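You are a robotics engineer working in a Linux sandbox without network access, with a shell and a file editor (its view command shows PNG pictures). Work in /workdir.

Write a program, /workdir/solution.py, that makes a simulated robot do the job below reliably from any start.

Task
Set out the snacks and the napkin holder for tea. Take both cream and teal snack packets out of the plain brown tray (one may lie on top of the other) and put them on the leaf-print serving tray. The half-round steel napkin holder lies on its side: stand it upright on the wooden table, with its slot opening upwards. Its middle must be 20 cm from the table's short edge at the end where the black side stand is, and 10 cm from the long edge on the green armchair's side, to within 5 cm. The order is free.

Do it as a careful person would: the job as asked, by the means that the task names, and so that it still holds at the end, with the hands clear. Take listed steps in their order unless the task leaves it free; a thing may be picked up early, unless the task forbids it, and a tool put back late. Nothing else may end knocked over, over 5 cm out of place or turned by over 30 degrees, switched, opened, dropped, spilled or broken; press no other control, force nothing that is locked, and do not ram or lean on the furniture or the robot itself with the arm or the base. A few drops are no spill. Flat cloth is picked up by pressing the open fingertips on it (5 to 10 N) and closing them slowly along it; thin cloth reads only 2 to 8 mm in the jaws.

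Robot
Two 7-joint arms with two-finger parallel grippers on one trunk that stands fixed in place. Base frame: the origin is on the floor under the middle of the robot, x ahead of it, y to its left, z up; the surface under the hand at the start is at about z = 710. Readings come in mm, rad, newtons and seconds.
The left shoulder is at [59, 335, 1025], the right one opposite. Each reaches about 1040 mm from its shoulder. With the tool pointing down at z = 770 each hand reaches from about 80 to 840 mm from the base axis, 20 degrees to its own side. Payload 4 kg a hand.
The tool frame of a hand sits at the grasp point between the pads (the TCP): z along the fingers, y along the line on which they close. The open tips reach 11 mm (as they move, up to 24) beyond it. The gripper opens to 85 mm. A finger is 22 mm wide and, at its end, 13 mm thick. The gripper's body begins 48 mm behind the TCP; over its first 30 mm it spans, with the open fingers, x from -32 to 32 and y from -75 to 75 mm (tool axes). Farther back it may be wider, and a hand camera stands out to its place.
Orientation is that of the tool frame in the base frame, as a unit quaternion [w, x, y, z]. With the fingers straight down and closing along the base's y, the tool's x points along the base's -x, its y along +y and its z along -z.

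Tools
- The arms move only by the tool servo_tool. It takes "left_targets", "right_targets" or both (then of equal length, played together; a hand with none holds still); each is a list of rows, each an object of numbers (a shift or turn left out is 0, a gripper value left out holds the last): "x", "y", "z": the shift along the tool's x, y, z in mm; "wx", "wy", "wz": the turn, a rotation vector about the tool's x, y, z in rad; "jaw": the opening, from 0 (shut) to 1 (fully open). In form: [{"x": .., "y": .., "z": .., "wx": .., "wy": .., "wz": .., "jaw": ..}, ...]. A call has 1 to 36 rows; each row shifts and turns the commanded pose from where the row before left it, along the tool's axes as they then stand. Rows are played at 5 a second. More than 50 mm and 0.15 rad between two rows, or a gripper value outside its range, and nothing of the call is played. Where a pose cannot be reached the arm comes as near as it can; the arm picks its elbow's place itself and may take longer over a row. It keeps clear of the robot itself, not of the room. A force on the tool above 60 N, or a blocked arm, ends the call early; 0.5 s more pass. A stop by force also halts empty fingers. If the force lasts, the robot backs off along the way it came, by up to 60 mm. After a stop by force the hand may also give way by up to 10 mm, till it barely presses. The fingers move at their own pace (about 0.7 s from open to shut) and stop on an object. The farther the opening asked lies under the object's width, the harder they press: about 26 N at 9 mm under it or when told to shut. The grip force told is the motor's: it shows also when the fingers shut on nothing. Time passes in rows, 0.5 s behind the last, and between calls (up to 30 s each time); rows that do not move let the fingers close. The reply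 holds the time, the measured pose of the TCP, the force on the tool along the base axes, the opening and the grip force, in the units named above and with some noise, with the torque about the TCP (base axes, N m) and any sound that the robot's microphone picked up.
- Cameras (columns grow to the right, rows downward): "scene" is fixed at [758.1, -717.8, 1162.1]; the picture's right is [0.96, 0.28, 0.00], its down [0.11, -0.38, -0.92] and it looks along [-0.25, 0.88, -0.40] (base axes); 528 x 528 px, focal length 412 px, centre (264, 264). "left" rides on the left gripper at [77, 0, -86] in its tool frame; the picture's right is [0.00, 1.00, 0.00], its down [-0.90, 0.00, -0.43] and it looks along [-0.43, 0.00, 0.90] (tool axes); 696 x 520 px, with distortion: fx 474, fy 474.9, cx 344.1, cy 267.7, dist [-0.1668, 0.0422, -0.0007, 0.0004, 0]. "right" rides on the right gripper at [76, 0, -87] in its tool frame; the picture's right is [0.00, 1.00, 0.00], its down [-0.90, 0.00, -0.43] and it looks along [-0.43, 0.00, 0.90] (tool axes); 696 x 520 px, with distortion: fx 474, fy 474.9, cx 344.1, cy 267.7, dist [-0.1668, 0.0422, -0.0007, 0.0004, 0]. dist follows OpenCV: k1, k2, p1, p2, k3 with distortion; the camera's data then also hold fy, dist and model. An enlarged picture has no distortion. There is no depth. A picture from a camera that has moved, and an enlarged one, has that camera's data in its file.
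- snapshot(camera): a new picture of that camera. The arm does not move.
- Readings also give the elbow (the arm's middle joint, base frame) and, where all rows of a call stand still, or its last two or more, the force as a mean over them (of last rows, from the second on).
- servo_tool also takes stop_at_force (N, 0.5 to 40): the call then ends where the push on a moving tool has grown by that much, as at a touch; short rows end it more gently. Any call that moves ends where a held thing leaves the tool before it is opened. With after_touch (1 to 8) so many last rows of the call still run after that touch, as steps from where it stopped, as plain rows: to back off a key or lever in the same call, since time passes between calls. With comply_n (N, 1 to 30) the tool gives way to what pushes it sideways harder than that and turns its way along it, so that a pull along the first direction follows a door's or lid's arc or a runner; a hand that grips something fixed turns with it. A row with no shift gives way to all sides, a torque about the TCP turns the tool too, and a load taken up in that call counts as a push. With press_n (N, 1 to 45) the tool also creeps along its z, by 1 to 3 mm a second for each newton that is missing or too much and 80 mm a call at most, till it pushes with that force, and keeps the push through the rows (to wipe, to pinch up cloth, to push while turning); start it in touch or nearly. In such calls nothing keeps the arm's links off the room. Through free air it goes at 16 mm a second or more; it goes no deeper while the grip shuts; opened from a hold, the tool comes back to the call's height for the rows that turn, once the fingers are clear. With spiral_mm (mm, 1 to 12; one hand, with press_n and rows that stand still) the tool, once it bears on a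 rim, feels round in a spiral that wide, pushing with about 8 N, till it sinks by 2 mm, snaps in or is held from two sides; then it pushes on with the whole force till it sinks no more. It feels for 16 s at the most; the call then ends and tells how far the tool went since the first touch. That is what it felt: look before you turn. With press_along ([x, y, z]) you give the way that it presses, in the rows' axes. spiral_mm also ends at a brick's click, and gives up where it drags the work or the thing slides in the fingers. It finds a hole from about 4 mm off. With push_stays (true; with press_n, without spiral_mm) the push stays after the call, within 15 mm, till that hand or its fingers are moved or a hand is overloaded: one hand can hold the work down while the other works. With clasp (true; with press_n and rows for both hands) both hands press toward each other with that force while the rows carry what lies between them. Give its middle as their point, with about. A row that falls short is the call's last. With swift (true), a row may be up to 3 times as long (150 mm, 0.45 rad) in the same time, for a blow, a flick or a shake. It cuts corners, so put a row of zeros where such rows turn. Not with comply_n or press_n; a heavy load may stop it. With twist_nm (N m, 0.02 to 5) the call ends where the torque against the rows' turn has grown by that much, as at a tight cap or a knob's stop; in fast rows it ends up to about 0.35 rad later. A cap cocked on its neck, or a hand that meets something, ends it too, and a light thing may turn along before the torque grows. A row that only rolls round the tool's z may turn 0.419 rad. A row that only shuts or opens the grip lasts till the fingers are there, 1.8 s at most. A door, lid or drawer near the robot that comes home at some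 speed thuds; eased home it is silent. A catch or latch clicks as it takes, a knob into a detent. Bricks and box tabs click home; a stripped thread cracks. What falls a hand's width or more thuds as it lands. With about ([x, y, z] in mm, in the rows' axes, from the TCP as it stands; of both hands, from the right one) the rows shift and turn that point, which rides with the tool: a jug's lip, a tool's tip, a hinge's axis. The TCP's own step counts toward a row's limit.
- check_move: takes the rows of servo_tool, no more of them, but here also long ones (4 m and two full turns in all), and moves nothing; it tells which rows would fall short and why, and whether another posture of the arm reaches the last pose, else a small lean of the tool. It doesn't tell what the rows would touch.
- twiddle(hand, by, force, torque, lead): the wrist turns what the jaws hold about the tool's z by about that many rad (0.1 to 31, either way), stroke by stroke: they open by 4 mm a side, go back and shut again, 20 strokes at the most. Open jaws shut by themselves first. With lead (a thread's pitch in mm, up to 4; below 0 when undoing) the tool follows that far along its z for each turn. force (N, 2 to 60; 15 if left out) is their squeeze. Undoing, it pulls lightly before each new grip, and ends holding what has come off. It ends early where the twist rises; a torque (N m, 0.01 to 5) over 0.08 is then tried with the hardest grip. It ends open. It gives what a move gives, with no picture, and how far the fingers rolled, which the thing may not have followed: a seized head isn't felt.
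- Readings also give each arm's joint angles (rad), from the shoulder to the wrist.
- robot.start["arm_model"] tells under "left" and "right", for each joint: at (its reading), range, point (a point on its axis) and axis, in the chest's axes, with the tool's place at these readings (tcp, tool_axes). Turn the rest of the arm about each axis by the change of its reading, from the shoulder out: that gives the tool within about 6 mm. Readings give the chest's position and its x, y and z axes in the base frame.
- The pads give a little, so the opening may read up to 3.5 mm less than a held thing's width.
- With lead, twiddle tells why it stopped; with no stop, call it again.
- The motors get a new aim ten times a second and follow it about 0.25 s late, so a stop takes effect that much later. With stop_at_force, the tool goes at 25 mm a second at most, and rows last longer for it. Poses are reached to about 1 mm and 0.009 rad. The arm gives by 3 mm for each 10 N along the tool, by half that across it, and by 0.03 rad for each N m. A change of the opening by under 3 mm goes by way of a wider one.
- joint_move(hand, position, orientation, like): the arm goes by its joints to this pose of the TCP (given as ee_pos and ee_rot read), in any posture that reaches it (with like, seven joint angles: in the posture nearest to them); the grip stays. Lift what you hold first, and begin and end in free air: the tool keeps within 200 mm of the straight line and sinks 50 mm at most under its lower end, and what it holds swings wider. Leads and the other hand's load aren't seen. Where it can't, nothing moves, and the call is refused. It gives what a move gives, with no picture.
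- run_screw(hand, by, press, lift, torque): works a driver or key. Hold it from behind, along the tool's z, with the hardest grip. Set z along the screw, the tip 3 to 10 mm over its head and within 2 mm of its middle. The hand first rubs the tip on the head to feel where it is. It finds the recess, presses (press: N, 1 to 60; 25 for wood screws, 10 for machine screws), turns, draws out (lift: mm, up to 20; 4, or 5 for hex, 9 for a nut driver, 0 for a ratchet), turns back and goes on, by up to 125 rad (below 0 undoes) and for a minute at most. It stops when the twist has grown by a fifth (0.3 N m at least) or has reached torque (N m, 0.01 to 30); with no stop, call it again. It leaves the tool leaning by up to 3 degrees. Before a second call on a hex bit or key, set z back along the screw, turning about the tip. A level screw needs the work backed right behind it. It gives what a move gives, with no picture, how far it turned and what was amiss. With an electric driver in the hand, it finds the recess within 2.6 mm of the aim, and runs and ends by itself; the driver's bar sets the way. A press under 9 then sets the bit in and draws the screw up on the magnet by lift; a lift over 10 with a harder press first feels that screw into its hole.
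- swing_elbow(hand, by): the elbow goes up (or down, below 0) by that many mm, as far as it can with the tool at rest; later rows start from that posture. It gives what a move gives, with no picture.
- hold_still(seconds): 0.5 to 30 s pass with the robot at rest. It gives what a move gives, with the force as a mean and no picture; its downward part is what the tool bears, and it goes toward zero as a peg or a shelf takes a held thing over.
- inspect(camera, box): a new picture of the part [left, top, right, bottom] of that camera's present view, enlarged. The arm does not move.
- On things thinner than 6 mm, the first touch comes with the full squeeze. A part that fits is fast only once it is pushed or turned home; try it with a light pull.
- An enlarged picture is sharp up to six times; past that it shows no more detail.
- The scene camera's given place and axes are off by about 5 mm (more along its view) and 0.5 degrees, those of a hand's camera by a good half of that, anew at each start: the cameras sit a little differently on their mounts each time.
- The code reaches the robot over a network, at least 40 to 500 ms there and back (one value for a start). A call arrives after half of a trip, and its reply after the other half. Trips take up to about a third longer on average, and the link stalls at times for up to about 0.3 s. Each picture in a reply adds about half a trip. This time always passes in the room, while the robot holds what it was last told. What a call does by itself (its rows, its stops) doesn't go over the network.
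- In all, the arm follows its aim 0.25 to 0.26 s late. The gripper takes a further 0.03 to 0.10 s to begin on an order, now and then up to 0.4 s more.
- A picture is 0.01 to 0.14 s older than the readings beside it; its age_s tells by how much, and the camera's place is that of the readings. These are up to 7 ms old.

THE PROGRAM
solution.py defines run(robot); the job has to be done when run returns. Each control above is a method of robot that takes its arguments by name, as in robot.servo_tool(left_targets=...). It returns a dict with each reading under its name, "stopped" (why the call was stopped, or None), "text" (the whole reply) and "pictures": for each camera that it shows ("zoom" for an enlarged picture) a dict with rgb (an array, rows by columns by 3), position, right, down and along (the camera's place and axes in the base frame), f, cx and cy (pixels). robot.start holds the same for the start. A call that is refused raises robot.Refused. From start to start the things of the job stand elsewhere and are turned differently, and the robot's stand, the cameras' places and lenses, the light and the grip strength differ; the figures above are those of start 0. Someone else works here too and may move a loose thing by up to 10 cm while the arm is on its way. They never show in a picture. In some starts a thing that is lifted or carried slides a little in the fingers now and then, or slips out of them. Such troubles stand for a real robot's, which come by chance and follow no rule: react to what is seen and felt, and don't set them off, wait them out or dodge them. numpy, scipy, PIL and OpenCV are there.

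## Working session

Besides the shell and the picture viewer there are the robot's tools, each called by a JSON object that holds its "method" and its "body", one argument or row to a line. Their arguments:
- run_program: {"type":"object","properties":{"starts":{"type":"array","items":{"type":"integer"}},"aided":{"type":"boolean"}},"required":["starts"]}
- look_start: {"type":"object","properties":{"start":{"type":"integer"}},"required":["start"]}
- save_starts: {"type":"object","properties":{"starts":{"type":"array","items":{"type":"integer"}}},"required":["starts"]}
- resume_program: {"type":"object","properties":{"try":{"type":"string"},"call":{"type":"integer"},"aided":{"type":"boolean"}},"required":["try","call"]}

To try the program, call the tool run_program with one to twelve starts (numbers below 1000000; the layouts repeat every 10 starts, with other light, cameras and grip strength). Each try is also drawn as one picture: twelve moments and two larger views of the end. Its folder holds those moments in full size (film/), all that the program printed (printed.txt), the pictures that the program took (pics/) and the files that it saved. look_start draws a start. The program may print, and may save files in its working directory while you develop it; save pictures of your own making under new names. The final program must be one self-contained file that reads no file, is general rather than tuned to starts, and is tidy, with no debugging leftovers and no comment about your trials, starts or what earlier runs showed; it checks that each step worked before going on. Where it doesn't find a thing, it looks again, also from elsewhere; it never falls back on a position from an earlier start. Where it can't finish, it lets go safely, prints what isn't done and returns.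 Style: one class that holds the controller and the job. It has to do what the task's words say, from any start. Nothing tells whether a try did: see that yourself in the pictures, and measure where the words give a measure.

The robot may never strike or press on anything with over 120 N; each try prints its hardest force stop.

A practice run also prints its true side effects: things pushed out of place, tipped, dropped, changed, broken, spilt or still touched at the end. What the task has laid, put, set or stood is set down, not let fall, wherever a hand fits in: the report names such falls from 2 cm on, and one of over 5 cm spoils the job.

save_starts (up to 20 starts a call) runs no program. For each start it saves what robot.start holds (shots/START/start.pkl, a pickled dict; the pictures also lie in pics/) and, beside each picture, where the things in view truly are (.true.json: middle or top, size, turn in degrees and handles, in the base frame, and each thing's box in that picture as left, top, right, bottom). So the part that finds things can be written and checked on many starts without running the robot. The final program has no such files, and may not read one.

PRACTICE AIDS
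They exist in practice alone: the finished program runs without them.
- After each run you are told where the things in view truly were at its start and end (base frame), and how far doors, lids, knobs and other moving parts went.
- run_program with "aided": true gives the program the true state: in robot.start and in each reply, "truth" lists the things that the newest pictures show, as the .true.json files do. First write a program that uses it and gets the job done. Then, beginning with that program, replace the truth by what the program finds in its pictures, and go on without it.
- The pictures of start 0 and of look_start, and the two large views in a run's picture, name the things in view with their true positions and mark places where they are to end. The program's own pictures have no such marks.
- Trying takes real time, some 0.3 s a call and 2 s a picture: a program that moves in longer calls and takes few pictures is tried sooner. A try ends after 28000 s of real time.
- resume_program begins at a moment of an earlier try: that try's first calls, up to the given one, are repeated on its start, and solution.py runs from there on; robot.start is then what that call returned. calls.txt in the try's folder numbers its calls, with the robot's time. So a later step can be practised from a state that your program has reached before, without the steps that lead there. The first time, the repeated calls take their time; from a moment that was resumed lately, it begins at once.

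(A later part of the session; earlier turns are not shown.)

View /workdir/dev/v.png

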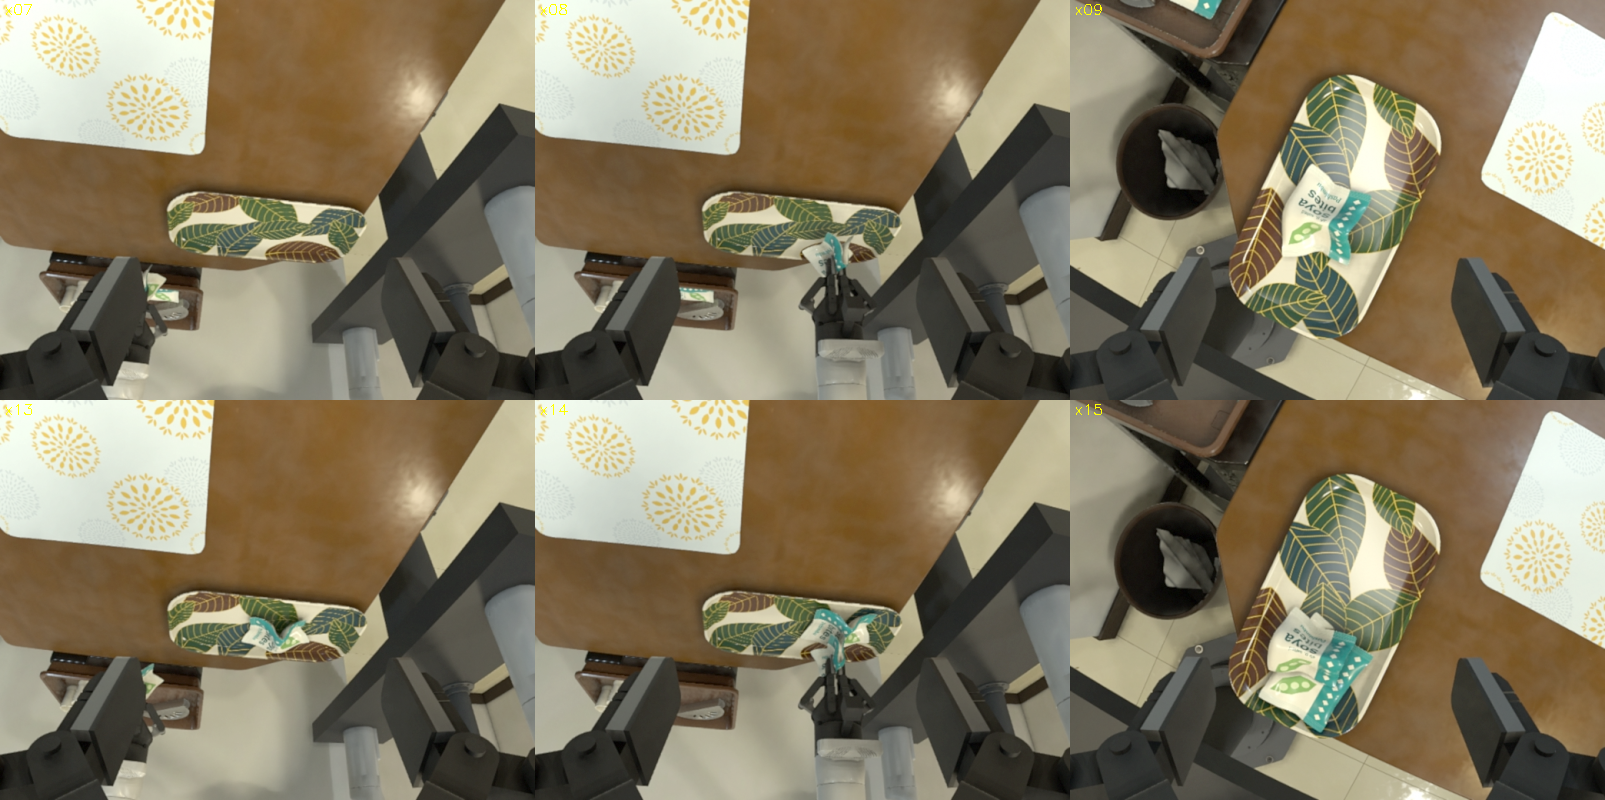

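```bash
cd /workdir/dev; ls; wc -l main.py; sed -n 1,420p main.py
```

```text
c35.txt
ds.py
e1.py
e10.py
e11.py
e2.py
e3.py
e4.py
e5.py
e6.py
e7.py
e8.py
e9.py
ev.py
ex.py
f1.py
fault.py
h1.py
kin.py
last.sh
lib.py
m.py
m0.png
m2.png
m4.png
m6.png
m8.png
main.py
main_v1.py
main_v2.py
main_v3.py
mk.sh
mont.py
old.txt
pin.py
pk.py
ponly.py
s1.py
s2.py
s3.py
s4.py
s5.py
s6.py
t1.py
t2.py
tr.py
trace.py
v.png
vis.py
847 main.py
"""Set out the snack packets and the napkin holder for tea.

Each soft packet is pinched from above, carried low and laid on the leaf-print tray. Then one
hand picks the napkin holder up across its base and top; the other takes it over by its two
faces and stands it at the place measured from the table's corner. Each step begins with a fresh
look and is repeated until its result is seen, so what has slipped or been moved is taken up anew.
All places come from the hand cameras; lengths are in mm and angles in degrees.
"""
from collections import namedtuple

import cv2
import numpy as np
from scipy.spatial.transform import Rotation

UP = np.array([0.0, 0.0, 1.0])
TABLE = 710.0                       # height of the table top
SAFE = 880.0                        # an empty hand travels at least this high
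OPEN = 85.0
SHOULDER = {"left": np.array([59.0, 335.0, 1025.0]), "right": np.array([59.0, -335.0, 1025.0])}
OTHER, SIDE = {"left": "right", "right": "left"}, {"left": 1, "right": -1}
UPPER_ARM, FOREARM, HAND = 421.0, 314.0, 310.0
WRIST_REACH = 705.0
CAMERA, CAMERA_SLANT = np.array([77.0, 0.0, -86.0]), 25.5
HOLDER_HEIGHT, HOLDER_THICKNESS, PACKET_THICKNESS = 76.0, 23.0, 18.0
PACKET_RING = 70 * np.array([[np.cos(a), np.sin(a), 0] for a in np.linspace(0, 2 * np.pi, 19)])
PINCHED, RELEASE = 6.0, (24, 42, 60)   # openings that hold a packet's fold and let it go

# Places to look down on; together they cover the side stand and the table within reach.
STAND_VIEW, MIDDLE_VIEW, FAR_VIEW = (620, 250), (420, -300), (800, -100)
VIEWS = [STAND_VIEW, (560, -20), MIDDLE_VIEW, FAR_VIEW, (720, -440), (380, -580), (760, 220)]
WATCH_POST = np.array([520.0, -580.0, 1030.0])   # the right hand watches the tray from here
HANDOVER = np.array([690.0, -120.0, 802.0])
GIVING_TURN = {"left": 0, "right": 180}          # puts the holder's arch on top at the handover

Load = namedtuple("Load", "thing hand position attitude")   # with a pose to put it back at


def rectangle(a, b, length, width, rounding=0.0):
    """Signed distance from a rectangle round the origin."""
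    a, b = np.abs(a) - length / 2 + rounding, np.abs(b) - width / 2 + rounding
    outside = np.hypot(np.maximum(a, 0), np.maximum(b, 0))
    return outside + np.minimum(np.maximum(a, b), 0) - rounding


def tray_outline(a, b):
    return rectangle(a, b, 345, 195, 55)


def holder_outline(a, b):
    return np.maximum(np.hypot(a, b - 41) - 79, b - HOLDER_HEIGHT / 2)


# What things look like from above. A part is (colour, weight, signed distance from its outline).
# height: over the table; span: half the pattern's size; grain: mm per cell; need: least score.
SHAPES = {
    "corner": dict(height=0, span=280, grain=4, need=1.1, turns=range(-20, 21, 5), edged=True,
                   parts=[("wood", 1, lambda a, b: rectangle(a + 900, b + 900, 1800, 1800, 30))]),
    "tray": dict(height=15, span=215, grain=4, need=0.75, turns=range(0, 180, 5), edged=True,
                 parts=[("leaf", 1, tray_outline), ("wood", -0.5, tray_outline)]),
    "lying": dict(height=25, span=100, grain=2, need=0.85, turns=range(0, 360, 5), edged=True,
                  parts=[("pale", 0.5, holder_outline)]),
    "leaning": dict(height=42, span=100, grain=2, need=0.72, turns=range(0, 360, 5), edged=True,
                    parts=[("pale", 0.5, holder_outline)]),
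    "upright": dict(height=8, span=100, grain=2, need=0.82, turns=range(0, 180, 5), edged=True,
                    parts=[("wood", -0.5, lambda a, b: rectangle(a, b, 158, 23))]),
    "packet": dict(height=25, span=100, grain=2.5, need=0.36, turns=range(0, 360, 10), edged=False,
                   parts=[("teal", 1, lambda a, b: rectangle(a, b + 33, 128, 26)),
                          ("cream", 0.3, lambda a, b: rectangle(a, b - 15, 128, 70))]),
}


def holder_rim():
    """Points round the lying holder's base and arch, and the way outwards at each."""
    angles = np.linspace(-1.45, 1.45, 48)
    arch = np.column_stack([np.sin(angles), -np.cos(angles), 0 * angles])
    base = np.array([(a, HOLDER_HEIGHT / 2, 0) for a in np.linspace(-72, 72, 32)])
    return np.vstack([79 * arch + [0, 41, 0], base]), np.vstack([arch, [(0, 1, 0)] * len(base)])


def wrap(angle, period=360):
    return (angle + period / 2) % period - period / 2


def direction(angle):
    return np.array([np.cos(np.radians(angle)), np.sin(np.radians(angle)), 0.0])


def bearing(vector):
    return np.degrees(np.arctan2(vector[1], vector[0]))


def at_height(point, z):
    return np.array([point[0], point[1], z], float)


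def apart(one, other):
    return np.hypot(one[0] - other[0], one[1] - other[1])


def attitude(heading, lean=0.0, roll=0.0):
    """Fingers down, the camera's side towards heading, then leaning that way and rolled."""
    leaning = Rotation.from_euler("ZXY", [heading, 180, lean], degrees=True)
    return (leaning * Rotation.from_euler("X", roll, degrees=True)).as_matrix()


def level(turn):
    return Rotation.from_euler("z", turn, degrees=True).as_matrix()


def tip_length(opening):
    """How far the fingertips reach beyond the TCP."""
    return 24 - 57.15 * (0.9947 - np.sqrt(1 - (opening / 114.3 - 0.1028) ** 2))


class TeaSetter:
    """The controller and the job. A step that goes wrong raises RuntimeError."""

    def __init__(self, robot):
        self.robot = robot
        self.state = robot.start
        self.corner = None          # the table's corner and the way of its short edge
        self.tray = None            # the leaf-print tray's middle and the way of its long side
        self.load = None            # what a hand holds
        self.last_held = {}         # where the holder, and a packet not yet served, were last held
        self.holder_set = False     # whether the holder has been set down at its place
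        self.peeks = 2              # how often a served packet may yet be lifted to look beneath

    # ------------------------------------------------------------------ moving

    def call(self, control, **arguments):
        try:
            reply = getattr(self.robot, control)(**arguments)
        except self.robot.Refused as refusal:
            raise RuntimeError(f"{control} was refused: {refusal}") from None
        if "left_ee_pos" in reply:
            self.state = reply
        return reply

    def pose(self, hand):
        w, x, y, z = self.state[hand + "_ee_rot"]
        position = np.array(self.state[hand + "_ee_pos"], float)
        return position, Rotation.from_quat([x, y, z, w]).as_matrix()

    def holds(self, hand):
        return self.load is not None and self.load.hand == hand

    def follow(self, hand, way, touch=None):
        """Play a row for each (position, attitude, opening); True if a touch ended the move."""
        guard = {"stop_at_force": touch} if touch else {}
        for first in range(0, len(way), 36):
            rows, (p, R) = [], self.pose(hand)
            for q, Q, opening in way[first:first + 36]:
                change = [*(R.T @ (q - p)), *Rotation.from_matrix(R.T @ Q).as_rotvec()]
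                rows.append(dict(zip(("x", "y", "z", "wx", "wy", "wz"), map(float, change))))
                if opening is not None:
                    rows[-1]["jaw"] = float(opening / OPEN)
                p, R = q, Q
            stopped = self.call("servo_tool", **{hand + "_targets": rows}, **guard)["stopped"]
            if self.holds(hand):
                self.last_held[self.load.thing] = self.pose(hand)[0]
            if stopped and touch and "as was asked" in stopped:
                return True
            if stopped:
                if "left the tool" in stopped:
                    self.load = None
                raise RuntimeError(stopped.split(";")[0])
        return False

    @staticmethod
    def twist(hand, p, heading):
        """How far the wrist is rolled from the middle of its range."""
        return wrap(heading - bearing(p - SHOULDER[hand]))

    def unfold(self, hand, p, R):
        """An attitude as its swing from straight down and a heading within the wrist's range."""
        axis = np.cross(-UP, R[:, 2])
        size = np.linalg.norm(axis)
        swing = axis * np.arctan2(size, -R[2, 2]) / max(size, 1e-9)
        heading = bearing(Rotation.from_rotvec(-swing).apply(R[:, 0]))
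        return swing, bearing(p - SHOULDER[hand]) + self.twist(hand, p, heading)

    def move(self, hand, p, R=None, opening=None, step=40, touch=None):
        """Go along a straight line; True if a touch ended the move."""
        start, now = self.pose(hand)
        swing, heading = self.unfold(hand, start, now)
        swing_end, heading_end = (swing, heading) if R is None else self.unfold(hand, p, R)
        turn = np.hypot(np.radians(heading_end - heading), np.linalg.norm(swing_end - swing))
        count = int(max(np.linalg.norm(p - start) / step, turn / 0.12)) + 1
        way = []
        for share in np.minimum(np.arange(1, count + 2) / count, 1):
            tilt = Rotation.from_rotvec(swing + (swing_end - swing) * share).as_matrix()
            turned = attitude(heading + (heading_end - heading) * share)
            way.append((start + (p - start) * share, tilt @ turned, opening))
        touched = self.follow(hand, way, touch)
        if not touched and np.linalg.norm(self.pose(hand)[0] - p) > 12:
            raise RuntimeError(f"the {hand} hand fell short of its aim")
        return touched

    def grip(self, hand, *openings):
        """Move the fingers through these openings and tell the one reached."""
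        self.follow(hand, [(*self.pose(hand), opening) for opening in openings])
        return self.state[hand + "_opening"]

    def back_off(self, hand, distance, opening=None):
        p, R = self.pose(hand)
        self.move(hand, p - distance * R[:, 2], opening=opening, step=20)

    def elbow_up(self, hand, p, R):
        """Joint angles near this pose with the elbow high, away from the wall and the table."""
        wrist = p - HAND * R[:, 2] - SHOULDER[hand]
        reach = min(np.linalg.norm(wrist), UPPER_ARM + FOREARM - 5)
        elbow = np.arccos((reach ** 2 - UPPER_ARM ** 2 - FOREARM ** 2) / (2 * UPPER_ARM * FOREARM))
        shoulder = (np.arctan2(np.hypot(*wrist[:2]), wrist[2])
                    - np.arctan2(FOREARM * np.sin(elbow), UPPER_ARM + FOREARM * np.cos(elbow)))
        pitch = np.pi - np.arctan2(R[:, 2] @ direction(bearing(wrist)), -R[2, 2])
        roll = wrap(self.unfold(hand, p, R)[1] - bearing(wrist))
        swivel, roll = np.radians([bearing(wrist), roll]) * (-1 if hand == "left" else 1)
        return [float(q) for q in (swivel, shoulder, 0, elbow, 0, pitch - shoulder - elbow, roll)]

    def travel(self, hand, p, R):
        """Take an empty hand through the free air to a pose, and open it."""
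        here, now = self.pose(hand)
        if np.linalg.norm(here - p) > 5 or Rotation.from_matrix(now.T @ R).magnitude() > 0.05:
            if here[2] < SAFE - 10:
                self.move(hand, at_height(here, SAFE))
            x, y, z, w = map(float, Rotation.from_matrix(R).as_quat())
            try:
                self.call("joint_move", hand=hand, position=p.tolist(), orientation=[w, x, y, z],
                          like=self.elbow_up(hand, p, R))
            except RuntimeError:
                self.move(hand, p, R)
        if np.linalg.norm(self.pose(hand)[0] - p) > 12:
            raise RuntimeError(f"the {hand} hand did not get through")
        if self.state[hand + "_opening"] < OPEN - 3:
            self.grip(hand, OPEN)

    @staticmethod
    def nearer_hand(point):
        return min(SHOULDER, key=lambda hand: apart(SHOULDER[hand], point))

    def easy_heading(self, hand, p, heading, period=180):
        """Of the headings that are alike for a grasp, the one easiest on the wrist."""
        return bearing(p - SHOULDER[hand]) + wrap(self.twist(hand, p, heading), period)

    @staticmethod
    def lean_for(hand, p, heading):
        """The least lean with which the hand reaches p."""
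        for lean in range(42):
            wrist = p - HAND * attitude(heading, lean)[:, 2]
            if np.linalg.norm(wrist - SHOULDER[hand]) <= WRIST_REACH:
                break
        return lean

    @staticmethod
    def within_reach(hand, p, R):
        """The place nearest to p that the hand reaches in this attitude."""
        wrist = p - HAND * R[:, 2] - SHOULDER[hand]
        return p - wrist * max(1 - (WRIST_REACH + 15) / np.linalg.norm(wrist), 0)

    def view_pose(self, hand, spot):
        """The pose in which the hand's camera looks straight down, as near as it can over spot."""
        out = at_height(spot, 0) - at_height(SHOULDER[hand], 0)
        heading = bearing(out)
        camera = SHOULDER[hand] + direction(heading) * np.clip(np.linalg.norm(out), 330, 775)
        R = attitude(heading, CAMERA_SLANT)
        return at_height(camera, TABLE + 490) - R @ CAMERA, R

    def park(self, hand):
        """The left hand waits over the side stand, the right one at its post, facing the tray."""
        if hand == "left":
            self.travel(hand, *self.view_pose(hand, STAND_VIEW))
            return
        target = at_height(self.tray[0] if self.tray else MIDDLE_VIEW, TABLE)
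        slant = np.degrees(np.arctan2(apart(target, WATCH_POST) + 60, WATCH_POST[2] + 100 - TABLE))
        self.travel(hand, WATCH_POST, attitude(bearing(WATCH_POST - target), 22 - slant))

    def make_room(self, hand, place):
        """Park the other hand if it is in the way of this one's going to place."""
        if SIDE[hand] * (place[1] - self.pose(OTHER[hand])[0][1]) < 300:
            self.park(OTHER[hand])

    def set_down(self, hand, p, R, openings, retreat=70):
        """Lower the load till it rests, at most to p, open through openings and draw back."""
        self.move(hand, p, R, step=4, touch=5)
        self.grip(hand, *openings)
        self.load = None
        self.back_off(hand, retreat)

    def let_go(self):
        """After a mishap: free the empty hands, and put a load back where it can rest."""
        for hand in SHOULDER:
            if self.pose(hand)[0][2] < SAFE - 60 and not self.holds(hand):
                self.grip(hand, min(self.state[hand + "_opening"] + 30, OPEN))
                self.back_off(hand, 110)
        if self.load:
            _, hand, p, R = self.load
            try:
                self.make_room(hand, p)
                self.move(hand, at_height(self.pose(hand)[0], p[2] + 70))
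                self.move(hand, p + 70 * UP, R)
            except RuntimeError:
                p, R = at_height(self.pose(hand)[0], p[2]), None
            if self.load:
                self.set_down(hand, p, R, [min(self.state[hand + "_opening"] + 35, OPEN)])

    # ------------------------------------------------------------------ seeing

    @staticmethod
    def project(picture, points):
        ray = points - picture["position"]
        depth = np.maximum(ray @ picture["along"], 1e-3)
        x, y = ray @ picture["right"] / depth, ray @ picture["down"] / depth
        k1, k2, p1, p2, k3 = picture.get("dist", np.zeros(5))
        r2 = np.minimum(x * x + y * y, 2.0)
        gain = 1 + r2 * (k1 + r2 * (k2 + r2 * k3))
        x, y = (x * gain + 2 * p1 * x * y + p2 * (r2 + 2 * x * x),
                y * gain + 2 * p2 * x * y + p1 * (r2 + 2 * y * y))
        return (np.float32(picture["cx"] + picture["f"] * x),
                np.float32(picture["cy"] + picture.get("fy", picture["f"]) * y))

    def blank(self, picture, points):
        """Leave out the part of the picture that these points enclose."""
        outline = np.int32(np.column_stack(self.project(picture, points)))
        cv2.fillConvexPoly(picture["free"], cv2.convexHull(outline), 0)

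    def picture(self, hand):
        """A picture from the hand, with a mask of what its open fingers leave free."""
        picture = dict(self.call("snapshot", camera=hand)["pictures"][hand])
        picture["tool"] = p, R = self.pose(hand)
        picture["free"] = np.ones(picture["rgb"].shape[:2], np.uint8)
        for side in (-1, 1):
            finger = np.array([(x, side * y, z) for x in (-15, 15)
                               for y, z in ((39, 14), (56, 14), (36, -35), (85, -35))])
            self.blank(picture, p + finger @ R.T)
        return picture

    def look(self, spot):
        """Look down on spot with the nearer hand."""
        hand = self.nearer_hand(spot)
        p, R = self.view_pose(hand, spot)
        self.make_room(hand, p)
        self.travel(hand, p, R)
        return self.picture(hand)

    def sample(self, picture, points, blur):
        """The colours at these points of the room, and whether they are in view."""
        u, v = self.project(picture, points)
        image = np.float32(cv2.GaussianBlur(picture["rgb"], (0, 0), blur))
        return (cv2.remap(image, u, v, cv2.INTER_LINEAR, borderMode=cv2.BORDER_REPLICATE),
                cv2.remap(picture["free"], u, v, cv2.INTER_NEAREST))

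    def plan(self, picture, centre, cells, grain):
        """The picture as a map of the level plane round centre; columns are x and rows y."""
        x, y = np.meshgrid(*[np.arange(-cells, cells + 1) * grain] * 2)
        blur = 0.4 * grain * picture["f"] / np.linalg.norm(picture["position"] - centre)
        return self.sample(picture, centre + np.dstack([x, y, 0 * x]), max(blur, 0.7))

    def layers(self, picture, centre, cells, grain):
        """Maps of the colours that matter and of the way edges run; zero where nothing is seen."""
        image, seen = self.plan(picture, centre, cells, grain)
        tone = np.log(image + 4)
        red, blue, light = tone[..., 0] - tone[..., 1], tone[..., 2] - tone[..., 1], image[..., 1]
        brightest = cv2.dilate(light * seen, np.ones((int(50 / grain),) * 2, np.uint8))
        teal = (red < -0.55) & (blue > -0.3) & (light > np.clip(0.35 * brightest, 35, 70))
        gap = np.ones((int(14 / grain) | 1,) * 2, np.uint8)
        masks = {
            "wood": (red > 0.22) & (red - blue > 0.8),
            "pale": (np.abs(red) < 0.2) & (light > 45),
            "cream": (red > -0.5) & (red < 0.2) & (light > 75),
            "leaf": cv2.morphologyEx(np.uint8((red < -0.15) & (light < 90) & ~teal),
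                                     cv2.MORPH_CLOSE, gap),
        }
        layers = {name: (mask - 0.5) * seen for name, mask in masks.items()}
        layers["teal"] = cv2.morphologyEx(np.uint8(teal), cv2.MORPH_CLOSE, gap) * seen
        gx, gy = (cv2.Sobel(np.log(image + 15), cv2.CV_32F, *way) / 8 for way in ((1, 0), (0, 1)))
        weight = cv2.erode(seen, None) / ((gx * gx + gy * gy).sum(2) + 0.004)
        layers["cos"] = (gx * gx - gy * gy).sum(2) * weight
        layers["sin"] = (2 * gx * gy).sum(2) * weight
        return {name: np.float32(layer) for name, layer in layers.items()}

    def scan(self, picture, shape, centre, radius, grain, turns):
        """The shape's best score and turn at each place of a grid round centre."""
        cells, steps = int(shape["span"] / grain), int(radius / grain)
        layers = self.layers(picture, centre, cells + steps, grain)
        x, y = np.meshgrid(*[np.arange(-cells, cells + 1) * grain] * 2)
        best, best_turn = np.zeros((2, 2 * steps + 1, 2 * steps + 1))
        for turn in turns:
            c, s, _ = direction(turn)
            patterns = []
            for colour, weight, outline in shape["parts"]:
                distance = outline(c * x + s * y, c * y - s * x)
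                inside = np.clip(0.5 - distance / grain, 0, 1) * (distance > -100)
                around = np.clip(0.5 + distance / grain, 0, 1) * (distance < 12)
                patterns.append((colour, weight * (inside / inside.sum() - around / around.sum())))
            if shape["edged"]:
                gy, gx = np.gradient(distance, grain)
                line = np.exp(-0.5 * (distance / grain) ** 2)
                line /= line.sum()
                patterns += [("cos", line * (gx * gx - gy * gy)), ("sin", line * 2 * gx * gy)]
            score = sum(cv2.matchTemplate(layers[name], np.float32(pattern), cv2.TM_CCORR)
                        for name, pattern in patterns)
            best_turn[score > best] = turn
            best = np.maximum(best, score)
        x, y = np.meshgrid(*[np.arange(-steps, steps + 1) * grain] * 2)
        return best.ravel(), best_turn.ravel(), centre + np.c_[x.ravel(), y.ravel(), 0 * x.ravel()]

    def find(self, picture, name, near=None, radius=340, most=1):
        """The (middle, turn) of things of that shape in the picture, the best first."""
        shape, picture, found = SHAPES[name], dict(picture, free=picture["free"].copy()), []
        grain = shape["grain"]
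        centre = at_height(picture["position"] if near is None else near, TABLE + shape["height"])
        while len(found) < most:
            score, turns, places = self.scan(picture, shape, centre, radius, grain, shape["turns"])
            for other, _ in found:
                score[apart(places.T, other) < 60] = 0
            if score.max() < shape["need"]:
                break
            score, turns, places = self.scan(picture, shape, places[score.argmax()], 3 * grain,
                                             grain / 2.5, turns[score.argmax()] + np.arange(-4, 5))
            if score.max() < shape["need"]:
```

```bash
cd /workdir/dev; sed -n 420,900p main.py
```

```text
            if score.max() < shape["need"]:
                break
            found.append((places[score.argmax()], turns[score.argmax()]))
            self.blank(picture, found[-1][0] + PACKET_RING)
        return found

    def refind_packet(self, hand, near):
        found = self.find(self.picture(hand), "packet", near, 190, most=2)
        if not found:
            raise RuntimeError("the snack packet is no longer where it was seen")
        return min(found, key=lambda packet: apart(packet[0], near))

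    def rim_score(self, pictures, middles, axes, gap):
        """How well the holder's silhouette, at each of these poses, follows the pictures' edges."""
        points, outward = (part @ axes.transpose(0, 2, 1) for part in holder_rim())
        points, score = points + middles[:, None], 0
        for picture in pictures:
            # Towards the camera it is the lower face that borders on the background.
            facing = np.sign(((picture["position"] - points) * outward).sum(2, keepdims=True))
            rim = points - facing * HOLDER_THICKNESS / 2 * axes[:, None, :, 2]
            both = np.concatenate([rim - gap * outward, rim + gap * outward])
            colours, seen = self.sample(picture, both, 0.6 + gap / 2)
            inner, outer = np.split(np.log(colours + 10), 2)
            step = np.linalg.norm(inner - outer, axis=2)
            tint = [np.abs(side[..., 0] - side[..., 2]) for side in (inner, outer)]
            fit = step / (step + 0.25) + np.clip(tint[1] - tint[0], -0.5, 0.5)
            score = score + (fit * np.split(seen, 2)[1]).mean(1) / len(pictures)
        return score

    def fit_holder(self, pictures, middle, axes, shift, turn):
        """The holder's middle and axes, searched for within shift and turn along its own axes."""
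        chance = np.random.default_rng(0)
        mean, spread = np.zeros(6), np.diag(np.r_[shift, np.radians(turn)] ** 2)
        for gap in np.geomspace(7, 1, 24):
            poses = chance.multivariate_normal(mean, spread, 500)
            score = self.rim_score(pictures, middle + poses[:, :3] @ axes.T,
                                   axes @ Rotation.from_rotvec(poses[:, 3:]).as_matrix(), gap)
            best = poses[np.argsort(score)[-50:]]
            mean, spread = best.mean(0), 0.6 * spread + 0.5 * np.cov(best.T)
        if score.max() < 0.55:
            raise RuntimeError("the napkin holder is no longer where it was seen")
        return middle + axes @ mean[:3], axes @ Rotation.from_rotvec(mean[3:]).as_matrix()

    def search_tray(self, first):
        """Look at one spot after the other until the leaf-print tray is seen."""
        for spot in [first] + VIEWS[1:]:
            picture = self.look(spot)
            for found in self.find(picture, "tray"):
                return found, picture
        raise RuntimeError("the leaf-print tray is nowhere to be seen")

    def search_corner(self):
        """The table's corner between the side stand and the armchair: no wood lies beyond it."""
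        for spot in (FAR_VIEW, (780, -20), (700, -200), (760, 120)):
            picture = self.look(spot)
            for corner, turn in self.find(picture, "corner", most=3):
                beyond = self.layers(picture, corner + 170 * direction(turn + 45), 25, 4)
                if np.mean(beyond["wood"] > 0) < 0.1:
                    return corner, turn
        raise RuntimeError("the table's corner is nowhere to be seen")

    def camera_offset(self, pictures):
        """How far to the tool's y side things seem to be, going by the two open fingertips."""
        y, z = np.meshgrid(np.arange(-70, 70.1, 0.25), np.arange(-20, 20, 0.25))
        edges = 1.0
        for picture in pictures:
            p, R = picture["tool"]
            image, _ = self.sample(picture, p + np.dstack([0 * y + 11, y, z]) @ R.T, 1.2)
            slope = np.abs(np.gradient(np.log(image + 10), axis=1)).sum(2)
            edges = np.minimum(edges, slope / (slope + 0.1))
        one = np.pad(edges[:, :180], ((0, 0), (80, 80)), mode="mean")
        mirrored = edges[:, ::-1][:, :180]
        score = cv2.matchTemplate(np.float32(one), np.float32(mirrored), cv2.TM_CCOEFF_NORMED)
        return (score.argmax() - 80) / 8

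    def survey(self):
        self.corner = self.corner or self.search_corner()
        self.tray = self.tray or self.search_tray(MIDDLE_VIEW)[0]

    def table_point(self, from_long_edge, from_short_edge):
        corner, turn = self.corner
        return corner - from_long_edge * direction(turn) - from_short_edge * direction(turn + 90)

    def beyond_table(self, point):
        """How far the point is past the table's short edge, towards the side stand."""
        return (point - self.corner[0]) @ direction(self.corner[1] + 90)

    def way_to_table(self, point):
        """The shift, if any, that takes a load from the side stand to well over the table."""
        return -max(self.beyond_table(point) + 70, 0) * direction(self.corner[1] + 90)

    def on_tray(self, point):
        """The point's place along and across the tray."""
        middle, turn = self.tray
        return (point - middle) @ direction(turn), (point - middle) @ direction(turn + 90)

    # ------------------------------------------------------------------ the napkin holder

    def holder_step(self):
        """True if the holder is seen to stand where it was set; else take it a step further."""
        self.survey()
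        goal = self.table_point(100, 200)
        upright, middle, turn = self.find_holder()
        if upright and self.holder_set and apart(middle, goal) < 35:
            return True
        self.holder_set = False
        givers = [hand for hand in SHOULDER if apart(middle, SHOULDER[hand]) < WRIST_REACH
                  and abs(self.twist(hand, middle, turn + GIVING_TURN[hand])) < 160]
        if upright:
            self.stand(self.take_standing(middle, turn), goal)
        elif givers:
            self.stand(self.pass_over(givers[0], middle, turn), goal)
        else:
            self.bring_near(middle, turn)
        return False

    def find_holder(self):
        """Whether the holder stands, its middle and its turn."""
        last, nearby = self.last_held.get("holder"), []
        for spot in ([] if last is None else [last, last - [110, 60, 0]]) + VIEWS:
            picture = self.look(spot)
            for found in self.find(picture, "lying"):
                return (False, *found)
            if last is not None and apart(picture["position"], last) < 200:
                nearby.append(picture)
                for middle, turn in self.find(picture, "upright", last, 120):
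                    if tray_outline(*self.on_tray(middle)) > 20:
                        return True, middle, turn
        for picture in nearby:
            for found in self.find(picture, "leaning", last, 200):
                return (False, *found)
        raise RuntimeError("the napkin holder is nowhere to be seen")

    def take_lying(self, hand, middle, turn, heading, lean=0):
        """Grip the lying holder across its base and top, however it is tilted, and lift it."""
        self.make_room(hand, middle)
        R, pictures = attitude(heading, lean), []
        for go, side in ((self.travel, 70), (self.move, -70)):
            go(hand, self.within_reach(hand, middle - 170 * R[:, 2] + side * R[:, 1], R), R)
            pictures.append(self.picture(hand))
        middle, axes = self.fit_holder(pictures, middle, level(turn), (12, 12, 18), (14, 14, 7))
        if middle[2] < TABLE + 22 and axes[2, 2] > np.cos(np.radians(8)):
            middle, axes = at_height(middle, TABLE + 14), level(bearing(axes[:, 0]))
        grip = attitude(heading - turn, lean)
        for nudge in (0, 3, -3):
            self.move(hand, middle - 70 * (axes @ grip)[:, 2], axes @ grip, step=30)
            pictures.append(self.picture(hand))
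            middle, axes = self.fit_holder(pictures[-1:], middle, axes, (5, 5, 0), (0, 0, 3))
            R, normal = axes @ grip, axes[:, 2]
            tips = (middle + (nudge - self.camera_offset(pictures)) * R[:, 1]
                    - (8 - 11 * np.sin(np.radians(lean))) * normal)
            p = tips - tip_length(HOLDER_HEIGHT) * R[:, 2]
            self.move(hand, p + 32 * normal, R, step=20)
            self.move(hand, p, R, step=4, touch=4)
            if (self.pose(hand)[0] - p) @ normal < 8:
                break
        else:
            raise RuntimeError("the fingers do not get down beside the napkin holder")
        if self.grip(hand, 76, 68, 60) < HOLDER_HEIGHT - 8:
            raise RuntimeError("the fingers missed the napkin holder")
        self.load = Load("holder", hand, *self.pose(hand))
        self.carry(hand, at_height(p, max(TABLE + 85, p[2] + 45)), step=15)

    def carry(self, hand, p, R=None, step=35):
        """Move with the holder and check that it is still between the fingers."""
        width = self.state[hand + "_opening"]
        self.move(hand, p, R, step=step)
        if self.state[hand + "_opening"] < width - 8:
            self.load = None
            raise RuntimeError("the napkin holder slipped out")

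    @staticmethod
    def face_grip(middle, axes):
        """A hand's pose on the holder's faces; axes: along its base, its up, across."""
        slant = np.sqrt(0.5)
        R = axes @ np.array([[slant, 0, slant], [slant, 0, -slant], [0, 1, 0]])
        return middle + axes @ [-48, -3, 0], R

    def standing_grip(self, place, heading):
        along = direction(heading)
        axes = np.column_stack([along, UP, np.cross(along, UP)])
        return self.face_grip(at_height(place, TABLE + HOLDER_HEIGHT / 2), axes)

    def close_on_faces(self, hand, p, R):
        self.move(hand, p - 45 * R[:, 2], R, opening=52)
        self.move(hand, p, R, step=5, touch=5)
        if np.linalg.norm(self.pose(hand)[0] - p) > 12:
            raise RuntimeError("a finger met the napkin holder's edge")
        if not 16 < self.grip(hand, 34, 21, 8) < 32:
            raise RuntimeError(f"the {hand} hand did not get hold of the napkin holder")

    def pass_over(self, giver, middle, turn):
        """One hand picks the holder up and shows its faces to the other; tell which has it."""
        taker, side = OTHER[giver], SIDE[giver]
        shown = attitude(8 * side, roll=-45 * side)
        p, R = self.face_grip(HANDOVER, shown * [1, side, side])
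        ready = p - 220 * R[:, 2]
        if side * (middle[1] - ready[1]) > 300:
            self.make_room(taker, ready)
            self.travel(taker, ready, R)
        self.take_lying(giver, middle, turn, turn + GIVING_TURN[giver])
        here, now = self.pose(giver)
        way = self.way_to_table(here)
        if way.any():
            # End first over the brown tray's rim, where it would otherwise topple if it slipped.
            heading = self.unfold(giver, here, now)[1]
            heading += wrap(self.corner[1] + 90 - heading, 180)
            self.carry(giver, here + way / 4, attitude(heading))
            self.carry(giver, here + way)
        self.carry(giver, HANDOVER - 4 * shown[:, 2], shown)
        self.travel(taker, ready, R)
        self.close_on_faces(taker, p, R)
        self.grip(giver, OPEN)
        self.load = Load("holder", taker, *self.standing_grip(HANDOVER + [130, 0, 0], 15 * side))
        self.back_off(giver, 120)
        return taker

    def take_standing(self, middle, turn):
        """Lift the upright holder by its faces; tell which hand has it."""
        hand = min(SHOULDER, key=lambda hand: abs(wrap(self.twist(hand, middle, turn), 180)))
        p, R = self.standing_grip(middle, self.easy_heading(hand, middle, turn))
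        self.make_room(hand, p)
        self.travel(hand, p - 190 * R[:, 2], R)
        for middle, turn in self.find(self.picture(hand), "upright", middle, 120):
            p, R = self.standing_grip(middle, self.easy_heading(hand, middle, turn))
        self.close_on_faces(hand, p, R)
        self.load = Load("holder", hand, p, R)
        self.carry(hand, p + 30 * UP, step=10)
        return hand

    def stand(self, hand, goal):
        p, R = self.standing_grip(goal, bearing(goal - SHOULDER[hand]))
        self.carry(hand, p + 28 * UP, R)
        self.set_down(hand, p - 8 * UP, R, [26, 34, 43, 52], retreat=130)
        self.holder_set = True

    def bring_near(self, middle, turn):
        """Lay the holder within the nearer hand's reach, turned to suit its wrist."""
        hand = self.nearer_hand(middle)
        heading = self.easy_heading(hand, middle, turn)
        lean = self.lean_for(hand, middle, heading)
        reach = min(apart(middle, SHOULDER[hand]), WRIST_REACH - 30)
        outwards = bearing(middle - SHOULDER[hand])
        for outwards in outwards + SIDE[hand] * np.arange(0, 30, 2):
            place = SHOULDER[hand] + reach * direction(outwards)
            if tray_outline(*self.on_tray(place)) > 95:
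                break
        self.take_lying(hand, middle, turn, heading, lean)
        R = attitude(outwards + np.copysign(35, self.twist(hand, middle, heading)), lean)
        self.carry(hand, at_height(place, self.pose(hand)[0][2]), R)
        self.set_down(hand, at_height(place, TABLE + 12), R, [OPEN])

    # ------------------------------------------------------------------ the snack packets

    def packet_step(self):
        """True if both packets are seen on the tray and none is left; else bring one there."""
        self.survey()
        self.tray, picture = self.search_tray(self.tray[0])
        served = [found for found in self.find(picture, "packet", self.tray[0], 220, most=2)
                  if self.is_served(found[0])]
        others = [middle for middle, _ in served]
        waiting = self.find_packet(others, [STAND_VIEW] if len(served) == 2 else VIEWS)
        if waiting:
            middle, turn = waiting[0]
            gaps = [apart(middle, other) for other, _ in served + waiting[1:]]
            piled = min(gaps) < 95 if gaps else self.beyond_table(middle) > 50
            self.serve(middle, turn, others, piled)
        elif len(served) == 2:
            return True
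        elif served and self.peeks:
            self.peeks -= 1
            self.serve(*served[0], [], piled=True)
        else:
            raise RuntimeError("a snack packet is nowhere to be seen")
        return False

    def is_served(self, middle):
        along, across = self.on_tray(middle)
        fell = "packet" in self.last_held and apart(middle, self.last_held["packet"]) < 70
        return abs(along) < 115 and abs(across) < 45 and not fell

    def find_packet(self, served, spots):
        """The packets that are not yet in their place, first of all one that has slipped out."""
        if "packet" in self.last_held:
            spots = [self.last_held["packet"]] + spots
        for spot in spots:
            picture = self.look(spot)
            for middle in served:
                self.blank(picture, middle + PACKET_RING)
            waiting = self.find(picture, "packet", most=2)
            if waiting:
                return sorted(waiting, key=lambda found: apart(found[0], spot))
        return []

    def free_place(self, hand, taken):
        """Where on the tray the next packet goes, and the hand's heading and lean there."""
        middle, turn = self.tray
        along = direction(turn)
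        if taken:
            offset = (taken[0] - middle) @ along
            offset = np.clip(offset - np.copysign(130, offset), -85, 85)
        else:
            offset = np.copysign(62, (middle - at_height(STAND_VIEW, 0)) @ along)
        place = at_height(middle + offset * along, TABLE + 36)
        heading = self.easy_heading(hand, place, turn, 90)
        return place, heading, self.lean_for(hand, place, heading)

    def aim_at_packet(self, hand, middle, turn):
        """The packet's middle and turn, seen from straight above and checked from close by."""
        for _ in range(3):
            heading = self.easy_heading(hand, middle, turn + 90)
            if apart(middle, SHOULDER[hand]) < 400:     # too near to lean outwards
                heading = bearing(middle - SHOULDER[hand]) + 90
            R = attitude(heading, max(self.lean_for(hand, middle + 60 * UP, heading), 14))
            self.travel(hand, at_height(middle, TABLE + 310) - R @ CAMERA, R)
            middle, turn = self.refind_packet(hand, middle)
            self.move(hand, at_height(middle, TABLE + 215) - R @ CAMERA)
            again = self.refind_packet(hand, middle)
            if apart(again[0], middle) < 22:
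                break
            middle, turn = again
        return middle, turn

    def pinch_line(self, middle, turn):
        """The way the fingers close: along the packet, but never across a tray's rim."""
        along, across = self.on_tray(middle)
        if -35 < self.beyond_table(middle) < 90:
            return self.corner[1]
        if abs(tray_outline(along, across) + 10) < 50:
            return self.tray[1] + (90 if abs(along) - abs(across) > 75 else 0)
        return turn

    def pinch(self, hand, middle, R, width, piled):
        """Press the open fingertips into the packet's top, gather a fold and lift it a little."""
        for shallow in (True, False) if piled else (False,):
            floor = TABLE + 4 + shallow * PACKET_THICKNESS
            lowest = at_height(middle, floor) - tip_length(width) * R[:, 2]
            self.move(hand, at_height(lowest, TABLE + 85), R, opening=width, step=25)
            self.move(hand, lowest, R, step=3, touch=1.5)
            if not shallow or self.pose(hand)[0][2] > lowest[2] + 4:
                self.call("servo_tool", **{hand + "_targets": [{"z": 0.0}] * 6}, press_n=2.5)
            tips = self.pose(hand)[0] + tip_length(width) * R[:, 2]
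            self.follow(hand, [(tips - tip_length(opening) * R[:, 2], R, opening)
                               for opening in np.linspace(width - 7, PINCHED, 10)])
            if self.state[hand + "_grasp_force"] > 1.5:
                break
        p = self.pose(hand)[0]
        self.load = Load("packet", hand, p + 4 * UP, R)
        self.move(hand, p + 32 * UP, step=11)
        weight = -self.call("hold_still", seconds=1.0)[hand + "_mean force"][2]
        if self.state[hand + "_grasp_force"] < 1.5 or weight > 2:
            self.set_down(hand, p + 4 * UP, R, RELEASE)
            raise RuntimeError("the pinch does not hold just one snack packet firmly")

    def serve(self, middle, turn, served, piled):
        """Bring one packet to the tray, keeping it low; piled: the other may lie beneath it."""
        hand = "right" if apart(middle, SHOULDER["right"]) < WRIST_REACH - 30 else "left"
        taken = served or ([middle] if tray_outline(*self.on_tray(middle)) < 0 else [])
        self.park(OTHER[hand])
        middle, turn = self.aim_at_packet(hand, middle, turn)
        line = self.pinch_line(middle, turn)
        heading = self.easy_heading(hand, middle, line + 90)
        held_lean = max(self.lean_for(hand, middle, heading),
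                        min(self.free_place(hand, taken)[2], 20))
        width = OPEN if abs(wrap(line - turn, 180)) < 45 else 66
        self.pinch(hand, middle, attitude(heading, held_lean), width, piled)
        here = self.pose(hand)[0]
        way = self.way_to_table(here)
        if way.any():
            self.move(hand, at_height(here, max(here[2], TABLE + 102)), step=15)
            self.move(hand, at_height(here + way, TABLE + 102), step=35)
        for _ in range(3):
            if hand == "left":
                self.track_tray(taken)
            place, heading, lean = self.free_place(hand, taken)
            R = attitude(heading, max(lean, held_lean))
            p = at_height(place, TABLE + 12 + 0.2 * lean) - tip_length(PINCHED) * R[:, 2]
            if apart(self.pose(hand)[0], p) < 12:
                break
            self.move(hand, p + 45 * UP, R, step=35)
        self.set_down(hand, p, R, RELEASE)
        del self.last_held["packet"]

    def track_tray(self, taken):
        """Follow the tray from the watch post, should it have been moved with what lies on it."""
        for middle, turn in self.find(self.picture("right"), "tray", self.tray[0], 130):
            if apart(middle, self.tray[0]) > 15:
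                taken[:] = [place + middle - self.tray[0] for place in taken]
                self.tray = middle, turn

    # ------------------------------------------------------------------ the job

    def persist(self, step, tries):
        """Repeat a step until it sees its part done, clearing up after each mishap."""
        for _ in range(tries):
            try:
                if step():
                    return True
            except RuntimeError as mishap:
                print("Trying again:", mishap)
                self.tidy(self.let_go)
        return False

    @staticmethod
    def tidy(action, *arguments):
        try:
            action(*arguments)
        except RuntimeError as mishap:
            print("Could not clear up:", mishap)

    def work(self):
        self.persist(self.packet_step, 12)
        self.persist(self.holder_step, 12)
        served = self.persist(self.packet_step, 4)
        stood = self.persist(self.holder_step, 4)
        for hand in SHOULDER:
            if self.pose(hand)[0][2] < SAFE:
                self.tidy(self.park, hand)
        if not served:
            print("Not done: the two snack packets are not both seen on the leaf-print tray.")
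        if not stood:
            print("Not done: the napkin holder is not seen standing at its place.")
        if served and stood:
            print("Done: both packets are on the tray and the napkin holder stands at its place.")


def run(robot):
    TeaSetter(robot).work()
```

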